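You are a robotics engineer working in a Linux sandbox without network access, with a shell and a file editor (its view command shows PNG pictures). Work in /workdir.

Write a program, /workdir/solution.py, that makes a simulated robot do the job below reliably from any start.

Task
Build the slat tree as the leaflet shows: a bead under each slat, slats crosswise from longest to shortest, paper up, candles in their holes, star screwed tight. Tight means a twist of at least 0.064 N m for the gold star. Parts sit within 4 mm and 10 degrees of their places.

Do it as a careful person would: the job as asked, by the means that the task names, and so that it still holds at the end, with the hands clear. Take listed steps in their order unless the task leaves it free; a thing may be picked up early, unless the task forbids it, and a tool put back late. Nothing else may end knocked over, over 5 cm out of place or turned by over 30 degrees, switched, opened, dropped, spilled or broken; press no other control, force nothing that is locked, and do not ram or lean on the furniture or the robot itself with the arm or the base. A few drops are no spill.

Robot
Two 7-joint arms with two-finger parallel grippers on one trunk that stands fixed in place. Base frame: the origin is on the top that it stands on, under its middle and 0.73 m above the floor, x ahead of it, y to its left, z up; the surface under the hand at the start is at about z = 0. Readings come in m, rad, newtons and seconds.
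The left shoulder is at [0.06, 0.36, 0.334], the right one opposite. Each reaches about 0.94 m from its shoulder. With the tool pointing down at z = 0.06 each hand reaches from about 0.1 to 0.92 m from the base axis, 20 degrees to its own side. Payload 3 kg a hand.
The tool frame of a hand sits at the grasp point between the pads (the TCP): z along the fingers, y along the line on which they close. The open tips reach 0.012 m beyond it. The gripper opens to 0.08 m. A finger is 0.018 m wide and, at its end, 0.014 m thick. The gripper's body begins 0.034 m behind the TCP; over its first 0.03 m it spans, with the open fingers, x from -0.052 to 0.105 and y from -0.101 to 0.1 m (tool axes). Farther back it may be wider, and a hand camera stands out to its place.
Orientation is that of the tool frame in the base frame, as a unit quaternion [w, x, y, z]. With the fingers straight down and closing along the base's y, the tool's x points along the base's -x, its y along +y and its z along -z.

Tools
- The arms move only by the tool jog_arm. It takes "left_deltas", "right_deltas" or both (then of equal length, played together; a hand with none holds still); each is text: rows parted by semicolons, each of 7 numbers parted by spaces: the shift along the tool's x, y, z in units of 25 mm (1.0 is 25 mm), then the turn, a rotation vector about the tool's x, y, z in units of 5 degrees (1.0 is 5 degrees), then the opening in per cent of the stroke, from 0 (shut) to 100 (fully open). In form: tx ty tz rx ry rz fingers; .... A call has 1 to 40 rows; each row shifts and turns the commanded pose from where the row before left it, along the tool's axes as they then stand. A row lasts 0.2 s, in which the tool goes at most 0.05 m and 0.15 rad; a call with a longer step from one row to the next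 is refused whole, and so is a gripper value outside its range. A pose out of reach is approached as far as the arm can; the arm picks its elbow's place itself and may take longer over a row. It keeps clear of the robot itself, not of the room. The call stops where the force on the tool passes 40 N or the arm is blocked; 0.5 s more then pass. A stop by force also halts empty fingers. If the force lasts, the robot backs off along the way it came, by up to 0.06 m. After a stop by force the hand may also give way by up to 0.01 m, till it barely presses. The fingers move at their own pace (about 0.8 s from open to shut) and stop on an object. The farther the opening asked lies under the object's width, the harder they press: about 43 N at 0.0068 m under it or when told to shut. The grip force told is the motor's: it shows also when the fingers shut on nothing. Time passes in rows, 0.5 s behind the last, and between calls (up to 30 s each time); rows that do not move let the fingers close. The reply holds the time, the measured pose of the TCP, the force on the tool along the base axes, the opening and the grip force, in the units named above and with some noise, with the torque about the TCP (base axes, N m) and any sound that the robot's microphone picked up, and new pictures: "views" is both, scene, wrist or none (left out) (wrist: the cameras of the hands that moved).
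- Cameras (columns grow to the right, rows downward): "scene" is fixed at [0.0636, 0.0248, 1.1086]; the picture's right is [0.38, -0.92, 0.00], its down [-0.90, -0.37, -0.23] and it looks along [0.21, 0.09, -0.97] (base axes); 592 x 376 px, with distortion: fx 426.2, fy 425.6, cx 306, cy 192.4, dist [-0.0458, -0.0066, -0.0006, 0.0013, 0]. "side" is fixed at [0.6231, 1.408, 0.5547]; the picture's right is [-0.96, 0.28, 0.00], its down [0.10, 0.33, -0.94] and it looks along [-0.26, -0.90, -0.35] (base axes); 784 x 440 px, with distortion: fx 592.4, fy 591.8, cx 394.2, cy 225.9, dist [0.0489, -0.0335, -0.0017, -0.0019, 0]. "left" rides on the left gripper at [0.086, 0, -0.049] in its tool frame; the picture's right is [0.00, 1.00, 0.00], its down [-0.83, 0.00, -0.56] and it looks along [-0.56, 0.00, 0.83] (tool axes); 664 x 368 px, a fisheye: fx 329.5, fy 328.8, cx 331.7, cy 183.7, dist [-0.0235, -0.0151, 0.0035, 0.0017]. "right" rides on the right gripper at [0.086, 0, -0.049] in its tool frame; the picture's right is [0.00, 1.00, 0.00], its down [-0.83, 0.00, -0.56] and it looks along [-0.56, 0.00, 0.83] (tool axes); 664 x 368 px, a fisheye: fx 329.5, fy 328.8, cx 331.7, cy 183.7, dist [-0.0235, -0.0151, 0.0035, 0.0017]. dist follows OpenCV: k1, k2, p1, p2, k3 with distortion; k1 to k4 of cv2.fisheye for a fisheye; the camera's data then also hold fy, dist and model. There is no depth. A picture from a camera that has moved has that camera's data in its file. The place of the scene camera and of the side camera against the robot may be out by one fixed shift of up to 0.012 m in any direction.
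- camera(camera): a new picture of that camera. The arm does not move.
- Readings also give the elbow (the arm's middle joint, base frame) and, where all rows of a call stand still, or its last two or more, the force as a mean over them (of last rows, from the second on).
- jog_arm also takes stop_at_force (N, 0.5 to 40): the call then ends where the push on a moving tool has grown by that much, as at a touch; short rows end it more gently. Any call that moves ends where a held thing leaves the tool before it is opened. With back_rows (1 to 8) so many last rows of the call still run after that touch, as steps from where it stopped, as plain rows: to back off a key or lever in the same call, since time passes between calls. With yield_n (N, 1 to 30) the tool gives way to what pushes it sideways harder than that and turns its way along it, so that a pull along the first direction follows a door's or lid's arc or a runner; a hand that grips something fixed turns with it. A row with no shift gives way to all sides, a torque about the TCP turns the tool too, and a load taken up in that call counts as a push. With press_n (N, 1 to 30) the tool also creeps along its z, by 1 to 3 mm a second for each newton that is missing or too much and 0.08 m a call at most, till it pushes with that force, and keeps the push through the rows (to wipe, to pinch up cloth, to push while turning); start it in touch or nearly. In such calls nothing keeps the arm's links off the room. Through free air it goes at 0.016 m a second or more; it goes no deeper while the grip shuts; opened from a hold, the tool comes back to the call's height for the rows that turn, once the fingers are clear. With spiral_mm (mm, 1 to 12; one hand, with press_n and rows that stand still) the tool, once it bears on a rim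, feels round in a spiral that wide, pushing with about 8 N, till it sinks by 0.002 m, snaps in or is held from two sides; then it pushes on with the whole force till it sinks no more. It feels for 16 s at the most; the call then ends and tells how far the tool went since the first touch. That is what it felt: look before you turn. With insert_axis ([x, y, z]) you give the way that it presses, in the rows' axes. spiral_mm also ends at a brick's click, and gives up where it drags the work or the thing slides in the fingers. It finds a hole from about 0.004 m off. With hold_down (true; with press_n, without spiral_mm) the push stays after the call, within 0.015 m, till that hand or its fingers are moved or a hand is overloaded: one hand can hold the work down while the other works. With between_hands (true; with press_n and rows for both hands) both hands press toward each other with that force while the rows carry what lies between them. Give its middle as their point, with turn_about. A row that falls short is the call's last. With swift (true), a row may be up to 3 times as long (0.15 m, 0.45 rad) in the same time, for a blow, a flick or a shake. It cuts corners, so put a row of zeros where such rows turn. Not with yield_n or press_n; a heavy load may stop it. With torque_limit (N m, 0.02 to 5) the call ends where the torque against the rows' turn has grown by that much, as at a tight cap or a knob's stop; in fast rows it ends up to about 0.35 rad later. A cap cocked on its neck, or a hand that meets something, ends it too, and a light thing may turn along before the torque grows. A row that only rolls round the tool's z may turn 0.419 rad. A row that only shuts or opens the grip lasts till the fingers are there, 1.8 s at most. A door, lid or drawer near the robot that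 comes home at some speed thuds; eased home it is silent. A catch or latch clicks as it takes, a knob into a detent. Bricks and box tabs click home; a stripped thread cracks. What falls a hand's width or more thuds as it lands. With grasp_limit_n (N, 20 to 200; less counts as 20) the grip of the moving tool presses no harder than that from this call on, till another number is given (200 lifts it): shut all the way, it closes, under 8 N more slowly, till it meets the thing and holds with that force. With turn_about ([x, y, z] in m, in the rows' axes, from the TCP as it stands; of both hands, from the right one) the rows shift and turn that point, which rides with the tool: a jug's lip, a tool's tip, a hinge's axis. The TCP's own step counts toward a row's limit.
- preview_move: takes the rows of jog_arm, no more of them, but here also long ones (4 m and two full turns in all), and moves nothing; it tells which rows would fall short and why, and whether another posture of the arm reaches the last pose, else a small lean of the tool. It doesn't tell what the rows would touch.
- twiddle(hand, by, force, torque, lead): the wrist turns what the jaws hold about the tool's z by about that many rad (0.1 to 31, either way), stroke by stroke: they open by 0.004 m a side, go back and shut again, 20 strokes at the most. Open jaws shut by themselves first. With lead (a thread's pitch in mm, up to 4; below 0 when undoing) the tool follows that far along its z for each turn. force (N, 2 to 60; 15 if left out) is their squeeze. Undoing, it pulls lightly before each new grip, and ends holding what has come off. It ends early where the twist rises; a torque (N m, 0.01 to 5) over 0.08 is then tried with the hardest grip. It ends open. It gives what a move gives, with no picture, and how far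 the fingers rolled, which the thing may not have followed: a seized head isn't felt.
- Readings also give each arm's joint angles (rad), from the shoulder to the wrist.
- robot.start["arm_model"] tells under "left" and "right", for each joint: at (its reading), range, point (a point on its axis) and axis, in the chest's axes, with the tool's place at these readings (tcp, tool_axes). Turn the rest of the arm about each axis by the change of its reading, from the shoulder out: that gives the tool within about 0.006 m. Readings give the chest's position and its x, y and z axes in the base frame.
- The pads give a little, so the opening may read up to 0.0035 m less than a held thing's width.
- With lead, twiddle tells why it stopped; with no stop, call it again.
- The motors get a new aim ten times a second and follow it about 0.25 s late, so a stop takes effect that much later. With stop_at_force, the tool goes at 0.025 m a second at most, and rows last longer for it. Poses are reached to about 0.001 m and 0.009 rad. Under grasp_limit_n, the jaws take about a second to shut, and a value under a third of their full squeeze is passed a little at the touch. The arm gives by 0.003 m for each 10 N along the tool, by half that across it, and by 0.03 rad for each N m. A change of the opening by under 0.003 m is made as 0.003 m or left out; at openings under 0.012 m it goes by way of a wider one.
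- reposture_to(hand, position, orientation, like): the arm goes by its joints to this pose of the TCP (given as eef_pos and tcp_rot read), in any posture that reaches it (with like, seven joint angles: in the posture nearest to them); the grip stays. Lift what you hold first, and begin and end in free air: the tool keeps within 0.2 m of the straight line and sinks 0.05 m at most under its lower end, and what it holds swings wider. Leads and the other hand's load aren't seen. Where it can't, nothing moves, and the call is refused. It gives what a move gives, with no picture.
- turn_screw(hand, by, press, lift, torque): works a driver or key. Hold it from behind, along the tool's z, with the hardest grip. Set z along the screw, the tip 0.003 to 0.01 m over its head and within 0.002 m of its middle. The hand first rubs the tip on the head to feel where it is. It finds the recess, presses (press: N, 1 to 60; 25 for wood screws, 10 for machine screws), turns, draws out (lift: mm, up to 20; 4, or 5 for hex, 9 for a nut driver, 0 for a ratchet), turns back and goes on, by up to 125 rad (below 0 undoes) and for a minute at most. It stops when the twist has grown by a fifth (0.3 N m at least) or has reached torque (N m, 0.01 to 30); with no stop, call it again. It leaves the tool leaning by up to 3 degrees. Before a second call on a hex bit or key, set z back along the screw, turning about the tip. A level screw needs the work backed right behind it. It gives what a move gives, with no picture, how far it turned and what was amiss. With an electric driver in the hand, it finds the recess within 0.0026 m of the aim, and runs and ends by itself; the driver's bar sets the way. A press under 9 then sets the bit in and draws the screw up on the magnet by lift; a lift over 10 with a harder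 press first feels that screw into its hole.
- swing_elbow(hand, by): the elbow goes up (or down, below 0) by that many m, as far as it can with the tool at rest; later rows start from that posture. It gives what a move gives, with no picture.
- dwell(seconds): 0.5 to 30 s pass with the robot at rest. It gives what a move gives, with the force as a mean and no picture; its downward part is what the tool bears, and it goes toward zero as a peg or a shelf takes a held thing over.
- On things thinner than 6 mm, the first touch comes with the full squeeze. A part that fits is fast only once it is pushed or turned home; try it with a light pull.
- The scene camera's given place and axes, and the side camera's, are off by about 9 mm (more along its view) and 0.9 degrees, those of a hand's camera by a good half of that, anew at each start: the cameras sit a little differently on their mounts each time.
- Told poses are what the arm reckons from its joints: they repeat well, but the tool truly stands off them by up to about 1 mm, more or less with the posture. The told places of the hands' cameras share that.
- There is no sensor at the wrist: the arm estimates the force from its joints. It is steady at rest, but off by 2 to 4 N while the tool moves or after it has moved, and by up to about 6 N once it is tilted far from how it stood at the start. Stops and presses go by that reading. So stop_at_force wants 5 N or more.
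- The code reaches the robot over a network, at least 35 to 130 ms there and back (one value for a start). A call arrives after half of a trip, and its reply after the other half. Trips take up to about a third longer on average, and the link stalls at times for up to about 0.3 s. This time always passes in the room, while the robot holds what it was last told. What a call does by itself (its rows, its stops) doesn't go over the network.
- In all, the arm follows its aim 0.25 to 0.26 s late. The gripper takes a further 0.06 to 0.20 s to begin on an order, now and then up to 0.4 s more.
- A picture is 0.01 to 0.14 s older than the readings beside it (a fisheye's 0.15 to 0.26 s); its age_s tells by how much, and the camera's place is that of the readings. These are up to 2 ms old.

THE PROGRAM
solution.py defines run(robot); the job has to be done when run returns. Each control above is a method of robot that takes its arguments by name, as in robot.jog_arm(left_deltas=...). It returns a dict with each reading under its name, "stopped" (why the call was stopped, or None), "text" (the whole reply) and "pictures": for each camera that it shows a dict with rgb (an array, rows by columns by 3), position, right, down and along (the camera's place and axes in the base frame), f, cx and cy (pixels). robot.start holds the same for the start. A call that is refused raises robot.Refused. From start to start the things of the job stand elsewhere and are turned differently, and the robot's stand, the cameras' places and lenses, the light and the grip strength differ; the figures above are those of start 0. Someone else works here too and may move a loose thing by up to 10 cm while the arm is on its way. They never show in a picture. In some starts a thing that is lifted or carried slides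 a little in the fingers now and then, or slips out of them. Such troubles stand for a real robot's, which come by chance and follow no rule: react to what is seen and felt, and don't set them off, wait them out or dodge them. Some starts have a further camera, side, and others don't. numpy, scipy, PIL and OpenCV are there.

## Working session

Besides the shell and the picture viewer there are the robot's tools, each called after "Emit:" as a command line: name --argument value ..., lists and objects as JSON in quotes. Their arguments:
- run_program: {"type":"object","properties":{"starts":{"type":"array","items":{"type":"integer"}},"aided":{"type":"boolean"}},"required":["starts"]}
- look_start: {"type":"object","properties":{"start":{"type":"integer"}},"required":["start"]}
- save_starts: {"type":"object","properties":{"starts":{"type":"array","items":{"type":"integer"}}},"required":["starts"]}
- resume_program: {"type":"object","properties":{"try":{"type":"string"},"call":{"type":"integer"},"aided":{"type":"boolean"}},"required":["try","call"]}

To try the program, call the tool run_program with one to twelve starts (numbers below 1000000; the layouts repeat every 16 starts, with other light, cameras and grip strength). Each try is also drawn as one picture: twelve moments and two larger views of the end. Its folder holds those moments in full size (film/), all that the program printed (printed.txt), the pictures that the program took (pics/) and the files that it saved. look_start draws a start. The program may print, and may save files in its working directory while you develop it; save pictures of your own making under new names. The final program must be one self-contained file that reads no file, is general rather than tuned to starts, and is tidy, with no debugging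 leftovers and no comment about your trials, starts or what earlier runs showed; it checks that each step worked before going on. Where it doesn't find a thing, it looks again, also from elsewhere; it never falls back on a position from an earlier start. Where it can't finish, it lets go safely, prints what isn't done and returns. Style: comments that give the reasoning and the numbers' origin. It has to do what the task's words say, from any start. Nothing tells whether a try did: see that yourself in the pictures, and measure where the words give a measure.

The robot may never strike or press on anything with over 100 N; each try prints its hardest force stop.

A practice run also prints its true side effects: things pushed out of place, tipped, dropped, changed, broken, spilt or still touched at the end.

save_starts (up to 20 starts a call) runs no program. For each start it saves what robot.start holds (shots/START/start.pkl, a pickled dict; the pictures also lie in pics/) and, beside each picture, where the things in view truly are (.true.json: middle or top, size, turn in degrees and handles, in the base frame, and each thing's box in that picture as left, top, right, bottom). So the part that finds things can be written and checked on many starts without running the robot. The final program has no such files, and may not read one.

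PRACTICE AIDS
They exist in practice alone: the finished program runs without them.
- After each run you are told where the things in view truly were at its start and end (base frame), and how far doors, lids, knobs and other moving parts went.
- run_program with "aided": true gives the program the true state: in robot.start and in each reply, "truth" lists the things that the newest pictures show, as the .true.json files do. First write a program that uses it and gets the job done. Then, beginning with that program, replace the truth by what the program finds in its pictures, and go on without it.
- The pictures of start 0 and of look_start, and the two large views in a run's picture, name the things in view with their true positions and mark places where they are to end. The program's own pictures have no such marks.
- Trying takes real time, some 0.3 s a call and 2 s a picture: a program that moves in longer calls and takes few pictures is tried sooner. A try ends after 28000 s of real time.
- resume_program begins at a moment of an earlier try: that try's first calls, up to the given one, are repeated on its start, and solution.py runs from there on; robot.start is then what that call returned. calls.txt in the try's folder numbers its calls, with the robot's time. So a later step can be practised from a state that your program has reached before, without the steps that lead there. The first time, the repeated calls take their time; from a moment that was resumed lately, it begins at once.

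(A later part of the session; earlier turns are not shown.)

```bash
cd /workdir && wc -l src/*.py
```

```text
    13 src/00_head.py
   132 src/10_geometry.py
   195 src/20_things.py
   262 src/30_vision.py
   114 src/40_arm.py
   335 src/50_motion.py
   363 src/60_scene.py
   274 src/70_fetch.py
   389 src/80_job.py
  2077 total
```

```bash
cd /workdir && cat src/00_head.py src/10_geometry.py src/20_things.py
```

```text
import collections
import contextlib
import itertools

import cv2
import numpy as np
from numpy.linalg import inv, norm
from scipy import ndimage
from scipy.linalg import block_diag
from scipy.sparse import csgraph
from scipy.spatial.transform import Rotation

UP = np.array([0.0, 0.0, 1.0])


# ---------------------------------------------------------------------------------------------
# Poses (4 x 4, or stacks of them) and solids
# ---------------------------------------------------------------------------------------------

def unit(v):
    v = np.asarray(v, float)
    return v / (np.linalg.norm(v, axis=-1, keepdims=True) + 1e-12)


def pose(position=(0, 0, 0), rotation=np.eye(3)):
    T = np.eye(4)
    T[:3, :3], T[:3, 3] = rotation, position
    return T


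def shift(x=0.0, y=0.0, z=0.0):
    return pose((x, y, z))


def turn(axis, degrees):
    """Rotation about "x", "y" or "z"."""
    return pose(rotation=Rotation.from_euler(axis, degrees, degrees=True).as_matrix())


def twist(v):
    """Pose from a shift and a rotation vector."""
    return pose(v[:3], Rotation.from_rotvec(v[3:6]).as_matrix())


def rotvec(R):
    return Rotation.from_matrix(R[..., :3, :3]).as_rotvec()


def carry(T, points):
    return np.asarray(points) @ T[:3, :3].T + T[:3, 3]


def blend(A, B, share):
    """The pose that lies `share` of the way from A to B."""
    step = Rotation.from_rotvec(share * rotvec(A[:3, :3].T @ B[:3, :3])).as_matrix()
    return pose(A[:3, 3] + share * (B[:3, 3] - A[:3, 3]), A[:3, :3] @ step)


def apart(A, B):
    """Distance (m) and angle (degrees) between two poses."""
    return norm(A[:3, 3] - B[:3, 3]), np.degrees(norm(rotvec(A[:3, :3].T @ B[:3, :3])))


def heading(T):
    """Direction of a pose's x axis about the vertical, in degrees."""
    return np.degrees(np.arctan2(T[1, 0], T[0, 0]))


def angle(a, b):
    return np.degrees(np.arccos(np.clip(unit(a) @ unit(b), -1, 1)))


def wrap(degrees, period=360):
    return (degrees + period / 2) % period - period / 2


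def pointing(position, axis):
    """A pose whose z is `axis`, reached from upright by the shortest turn."""
    across = np.cross(UP, axis)
    across = unit(across) if norm(across) > 1e-9 else np.array([1.0, 0, 0])
    return twist(np.r_[position, across * np.radians(angle(UP, axis))])


def block(x, y, z, T=np.eye(4)):
    """A solid is a list of boxes (pose, half sizes). This one spans the ranges x, y and z of T."""
    low, high = np.array([x, y, z], float).T
    return [(T @ pose((low + high) / 2), (high - low) / 2)]


def drum(radius, z, T=np.eye(4), boxes=4):
    """A cylinder, as the polygon that some crossed boxes make."""
    side = radius * np.tan(np.pi / (2 * boxes))
    return [block((-radius, radius), (-side, side), z, T @ turn("z", 180 * i / boxes))[0] for i in range(boxes)]


def moved(T, solid):
    return [(T @ frame, half) for frame, half in solid]


def grown(solid, by):
    return [(frame, half + by) for frame, half in solid]


def stacked(solid):
    return np.array([box[0] for box in solid]), np.array([box[1] for box in solid])


def ball_gaps(centres, radii, solid):
    """Least distance from a solid of each set of balls; centres is (sets, balls, 3)."""
    poses, halves = stacked(solid)
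    local = np.einsum("nsmi,mij->nsmj", centres[:, :, None] - poses[:, :3, 3], poses[:, :3, :3], optimize=True)
    return (norm(np.maximum(np.abs(local) - halves, 0), axis=-1) - radii[:, None]).min(axis=(1, 2))


def solid_gaps(poses, body, solid, far=0.04):
    """Least distance (at most `far`) from a solid of `body` at each pose, by separating axes."""
    gaps = np.full(len(poses), far)
    if not solid or not body:
        return gaps
    (own, own_half), (other, other_half) = stacked(body), stacked(solid)
    own = poses[:, None] @ own
    offset = np.einsum("nbmi,mij->nbmj", own[:, :, None, :3, 3] - other[:, :3, 3], other[:, :3, :3], optimize=True)
    rough = norm(np.maximum(np.abs(offset) - other_half, 0), axis=-1) - norm(own_half, axis=1)[:, None]
    n, b, m = np.nonzero(rough < far)
    if len(n):
        A, B = own[n, b, :3, :3].transpose(0, 2, 1), other[m, :3, :3].transpose(0, 2, 1)
        crossed = np.cross(A[:, :, None], B[:, None]).reshape(-1, 9, 3)
        axes = unit(np.concatenate([A, B, crossed + 1e-9], axis=1))
        spans = [(np.abs(axes @ M.transpose(0, 2, 1)) * half[:, None]).sum(-1)
                 for M, half in ((A, own_half[b]), (B, other_half[m]))]
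        between = np.abs((axes * (own[n, b, :3, 3] - other[m, :3, 3])[:, None]).sum(-1))
        np.minimum.at(gaps, n, (between - spans[0] - spans[1]).max(axis=1))
    return gaps


def hidden(eye, points, solid):
    """Which points lie behind (or in) a solid, seen from `eye`."""
    if not solid or not len(points):
        return np.zeros(len(points), bool)
    poses, halves = stacked(solid)
    start = np.einsum("mi,mij->mj", eye - poses[:, :3, 3], poses[:, :3, :3])[:, :, None]
    way = poses[:, :3, :3].transpose(0, 2, 1) @ (points - eye).T + 1e-12
    a, b = (-halves[:, :, None] - start) / way, (halves[:, :, None] - start) / way
    enters, leaves = np.minimum(a, b).max(1), np.maximum(a, b).min(1)
    return ((enters < leaves) & (enters < 1) & (leaves > 0)).any(axis=0)


# ---------------------------------------------------------------------------------------------
# The things: sizes (measured in the hand cameras' pictures), solids and ways to grip them
# ---------------------------------------------------------------------------------------------

BOARD = 0.009  # height of the work board above the table
SLAT_LENGTHS = (0.23, 0.2, 0.17, 0.14, 0.11, 0.08)
HOLE = 0.01  # depth of a candle's hole
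TIP = 0.012  # the finger tips reach this far beyond the TCP
ROUND = np.array([turn("z", yaw) for yaw in range(0, 360, 15)])


def downward(yaw=0.0, lean=0.0):
    """Fingers down. At yaw 0 the camera is on the robot's side; a lean above 0 raises the camera."""
    return turn("z", yaw) @ turn("y", 180 + lean)


def pinch(point, yaw, lean, depth, across=0.0):
    """The tool pose that has `point` between the pads, `depth` from the tips, `across` toward the camera."""
    return pose(point) @ downward(yaw, lean) @ shift(-across, 0, depth - TIP)


# What shows of a thing is a list of outlines. "solid": the silhouette of the points' convex hull;
# "face" and "hole": a loop with the colour inside or outside it, which shows where it runs anticlockwise.
Outline = collections.namedtuple("Outline", "kind colour points")
Grasp = collections.namedtuple("Grasp", "cost tool width")  # the tool's pose is in the thing's frame


def rings(*profile, x=0.0, count=24):
    """Circles about z, one for each (radius, height)."""
    around = np.arange(count) * 2 * np.pi / count
    return np.concatenate([np.c_[x + r * np.cos(around), r * np.sin(around), np.full(count, z)] for r, z in profile])


def frames(*profile):
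    """Rectangles about z, one for each (half length, half width, height)."""
    return np.array([(a * x, b * y, z) for x, y, z in profile for a, b in ((1, 1), (-1, 1), (-1, -1), (1, -1))])


class Thing:
    name, colour = "", ""
    solid, outlines = [], []  # for keeping clear of it, and for seeing it
    sure = 0.75  # the share of its outlines that must show; the thing itself shows 0.1 to 0.2 more, look-alikes that much less
    rests, yaws = [np.eye(4)], range(0, 180, 5)  # the ways it can lie on a flat top, and the turns to search
    steady = 2  # so many of those ways will do for laying it down
    cant = 1.5  # degrees by which it may sit askew between the pads
    glimpse = 0.5  # so much of its outline has to show; long things never fit in a close picture
    flat = 5  # degrees within which it is taken to lie flat
    twins = np.array([np.eye(4), turn("z", 180)])  # the turns that leave it as it was
    handles = []  # the grasps by which the wrist turns it on the rod
    rolls = ()  # degrees by which the hand may be rolled as it shuts on it; the pads then square it

    def __init__(self, T=None):
        self.pose = T

    def body(self):
        return moved(self.pose, self.solid)

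    @property
    def place(self):
        return self.pose[:3, 3]

    def points(self):
        return np.concatenate([outline.points for outline in self.outlines])

    def serves(self, grasp):
        """Whether it can be put in its place from this grasp, with that place in the camera's view."""
        return angle(grasp[:3, 2], -UP) < 42

    def nearest(self, seat):
        """The seat, turned as the thing now is."""
        return min(seat @ self.twins, key=lambda twin: apart(twin, self.pose)[1])


class Bead(Thing):
    """A barrel about z, with its origin in the middle."""
    name, colour, cant = "bead", "red", 8
    rests, yaws = [shift(z=0.0075), shift(z=0.015) @ turn("x", 90)], range(0, 180, 30)
    twins = ROUND
    solid = drum(0.015, (-0.0075, 0.0075))
    outlines = [Outline("solid", "red", rings(*((0.015 - 0.0026 * abs(h) ** 3.5, 0.0075 * h) for h in np.linspace(-1, 1, 7)))),
                *(Outline("hole", "red", rings((0.0091, 0.0075 * side))[::side]) for side in (1, -1))]

    def grasps(self):
        """On a leaning finger the bead sits toward the low corner."""
        leans = (0, 8, -8, 15, -15, 22, -22, 30, -30, 38, 45, -50)
        for yaw, lean, depth in itertools.product(range(0, 360, 15), leans, (0.006, 0.0045, 0.003)):
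            across = 0.002 if lean == 0 else -0.004 * lean / 45
            yield Grasp(abs(lean) / 15 + (0.006 - depth) * 400, pinch((0, 0, 0), yaw, lean, depth, across), 0.03)


class Slat(Thing):
    """Its length along x, the paper toward z, the origin in the middle."""
    colour, glimpse = "green", 0.15
    rests = [shift(z=0.006), shift(z=0.015) @ turn("x", 90)]
    rolls = (6, -6)  # lifts one end of the palm over the candles in their rack
    handles = [Grasp(0, pinch((0, 0, 0), yaw, 0, 0.003), 0.03) for yaw in (0, 180)]

    def __init__(self, length, T=None):
        super().__init__(T)
        self.length = length
        self.name = f"{length * 1000:.0f} mm slat"
        self.solid = block((-length / 2, length / 2), (-0.015, 0.015), (-0.006, 0.006))
        self.sockets = [(side * (length / 2 - 0.013), 0, 0.006 - HOLE) for side in (-1, 1) if length > 0.15]  # the holes' bottoms
        # The holes are snug: a candle first tips the slat by 8 degrees, till that binds on the rod, and only then goes in.
        self.give = np.radians(8) * (length / 2 - 0.013) - 0.001
        self.outlines = [Outline("solid", "green", frames((length / 2, 0.015, -0.006), (length / 2, 0.015, 0.006))),
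                         Outline("hole", "green", frames((0.0064, 0.0064, 0.006))),
                         *(Outline("hole", "green", rings((0.00595, 0.006), x=x, count=16)) for x, _, _ in self.sockets)]

    def grasps(self):
        """Best near the middle, with the square hole a little toward the camera, where it shows."""
        end, places = self.length / 2 - 0.009, np.arange(-0.097, 0.1, 0.015)
        places, leans = [*places[np.abs(places) < end - 0.005], end, -end], (0, 15, -15, 23, 30, 40)
        for side, lean, ahead, room in itertools.product((1, -1), leans, places, (0.0015, 0.0048)):
            sin, cos = np.sin(np.radians(abs(lean))), np.cos(np.radians(lean))
            depth = (0.006 - room - 0.009 * sin) / cos
            cost = abs(lean) / 15 + abs(ahead - 0.008) * (40 if ahead > 0 else 55) + (room - 0.0015) * 300
            yield Grasp(cost, pinch((side * ahead, 0, 0), 90 - 90 * side, lean, depth), 0.03)


class Candle(Thing):
    """Stands along z on its origin."""
    name, colour, sure, flat = "candle", "wax", 0.62, 12
    rests, yaws = [shift(z=0.0055) @ turn("y", 90), shift(z=0.0005)], range(0, 360, 15)
    steady = 1  # it only stands in the rack
    twins = ROUND
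    solid = drum(0.0055, (0, 0.037), boxes=2) + drum(0.002, (0.037, 0.049), boxes=2)
    outlines = [Outline("solid", "wax", rings((0.0039, 0), (0.0055, 0.0016), (0.0055, 0.0371))),
                Outline("solid", "gold", rings((0.0012, 0.0371), (0.0027, 0.042), (0.0003, 0.0493), count=12))]

    def grasps(self):
        """With the camera low the hand leans out of the tree, and sees the candle's foot."""
        for yaw, lean in itertools.product(range(0, 360, 15), (-22, -14, -30, -10)):
            yield Grasp(abs(lean + 22) / 10, pinch((0, 0, 0.031), yaw, lean, 0.007), 0.011)
        # One that lies is taken by its lower end, which leaves room for the other hand.
        for twin, yaw, lean in itertools.product(self.twins, (-90, 90), (0, 15, -15, 30, -30, 45)):
            tool = pinch((0, 0, 0), yaw, lean, 0.004 - abs(lean) * 0.00006, -np.clip(lean / 6000, -0.005, 0.005))
            yield Grasp(3 + 2 * (yaw > 0) + abs(lean) / 8, twin @ shift(z=0.007) @ turn("x", -90) @ tool, 0.011)


class Star(Thing):
    """From the hub's underside along z to the top point; the plate's faces look along y."""
    name, colour, sure, flat = "star", "gold", 0.72, 0
    rests, yaws = [shift(z=0.012) @ turn("x", 97), np.eye(4)], range(0, 360, 8)
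    handles = [Grasp(0, pinch((0, 0, 0.039), yaw, 0, 0.007), 0.01) for yaw in (0, 180)]
    solid = drum(0.011, (0, 0.012)) + block((-0.027, 0.027), (-0.0042, 0.0042), (0.011, 0.062))
    ray = np.array([(x, y, z) for x, z in ((0, -0.004), (0.0075, 0.0103), (0, 0.0276), (-0.0075, 0.0103))
                    for y in (-0.0042, 0.0042)])
    outlines = [Outline("solid", "gold", points) for points in
                [rings((0.0109, 0), (0.0109, 0.012)), rings((0.005, 0.012), (0.004, 0.022), count=8),
                 *map(carry, (shift(z=0.0341) @ turn("y", 72 * i) for i in range(5)), [ray] * 5)]]

    def grasps(self):
        """Lying, it can only be taken by the hub; only from the top, by the plate's faces, can the wrist screw it on."""
        for side, lean, depth in itertools.product((90, -90), (0, -10, 10, -20), (0.009, 0.007, 0.005)):
            lying = shift(0, 0, 0.0005 - 0.0002 * max(lean, 0)) @ turn("z", 90 + side) @ turn("x", -90)
            yield Grasp(max(lean / 3, -lean / 10) + (0.009 - depth) * 300, lying @ pinch((0, 0, 0), -90, lean, depth), 0.022)
        yield from self.handles


class Foot(Thing):
    """The foot with its square rod; the origin is on the board."""
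    name, colour, sure, yaws = "foot", "white", 0.7, [0]
    radius, top, shoulder, stud = 0.058, 0.036, 0.201, 0.209
    solid = drum(radius, (0, top)) + block((-0.006, 0.006), (-0.006, 0.006), (top, stud))
    outlines = [Outline("face", "white", rings((radius - 0.0003, top - 0.0007), count=64)),
                Outline("solid", "wood", frames((0.006, 0.006, top), (0.006, 0.006, 0.197), (0.0042, 0.0042, shoulder))),
                Outline("solid", "white", rings((0.003, shoulder), (0.003, stud), count=12))]


class Rack(Thing):
    """The candles' rack, along x; the origin is on the board."""
    name, colour, sure = "rack", "wood", 0.45
    solid = block((-0.126, 0.126), (-0.015, 0.015), (0, 0.012))
    outlines = [Outline("solid", "wood", frames((0.126, 0.015, 0), (0.126, 0.015, 0.012)))]
    sockets = 0.042 * (np.arange(6) - 2.5)


class Leaflet(Thing):
    """The origin is the middle of its lower edge. Board, walls and bin stand fixed around it."""
    name, colour = "leaflet", "white"
    sheet = shift(z=0.0035) @ turn("y", 29.6)
    solid = (block((-0.001, 0.008), (-0.213, 0.213), (0, 0.302), sheet)
             + block((0.004, 0.06), (-0.213, 0.213), (0, 0.2), sheet))
    outlines = [Outline("face", "white", carry(sheet @ shift(z=0.151) @ turn("y", -90), frames((0.151, 0.2107, 0))))]
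    board = (-0.345, 0.205), (-0.44, 0.44)
    ground = block(*board, (-0.05, 0)) + block((-0.8, 0.2), (-0.8, 1), (-0.1, -BOARD))
    # Triangulated from the hand cameras: back wall, right wall, bin, the wall shelf over it, the shelf's
    # slanting brackets, and the dresser with lamp and peg rail behind the right arm.
    room = (block((0.2, 0.4), (-1, 1.2), (-0.1, 1.2)) + block((-1.2, 0.4), (-1, -0.8), (-0.1, 1.2))
            + block((-0.05, 0.2), (0.46, 0.8), (0, 0.15)) + block((-0.37, 0.2), (0.39, 1.2), (0.78, 0.9))
            + block((-0.55, 0), (0.49, 1.1), (-0.02, 0.2), shift(0.2, 0, 0.53) @ turn("y", 30.5))
            + block((-1.4, -0.74), (-0.8, -0.33), (-0.1, 0.66)))
```

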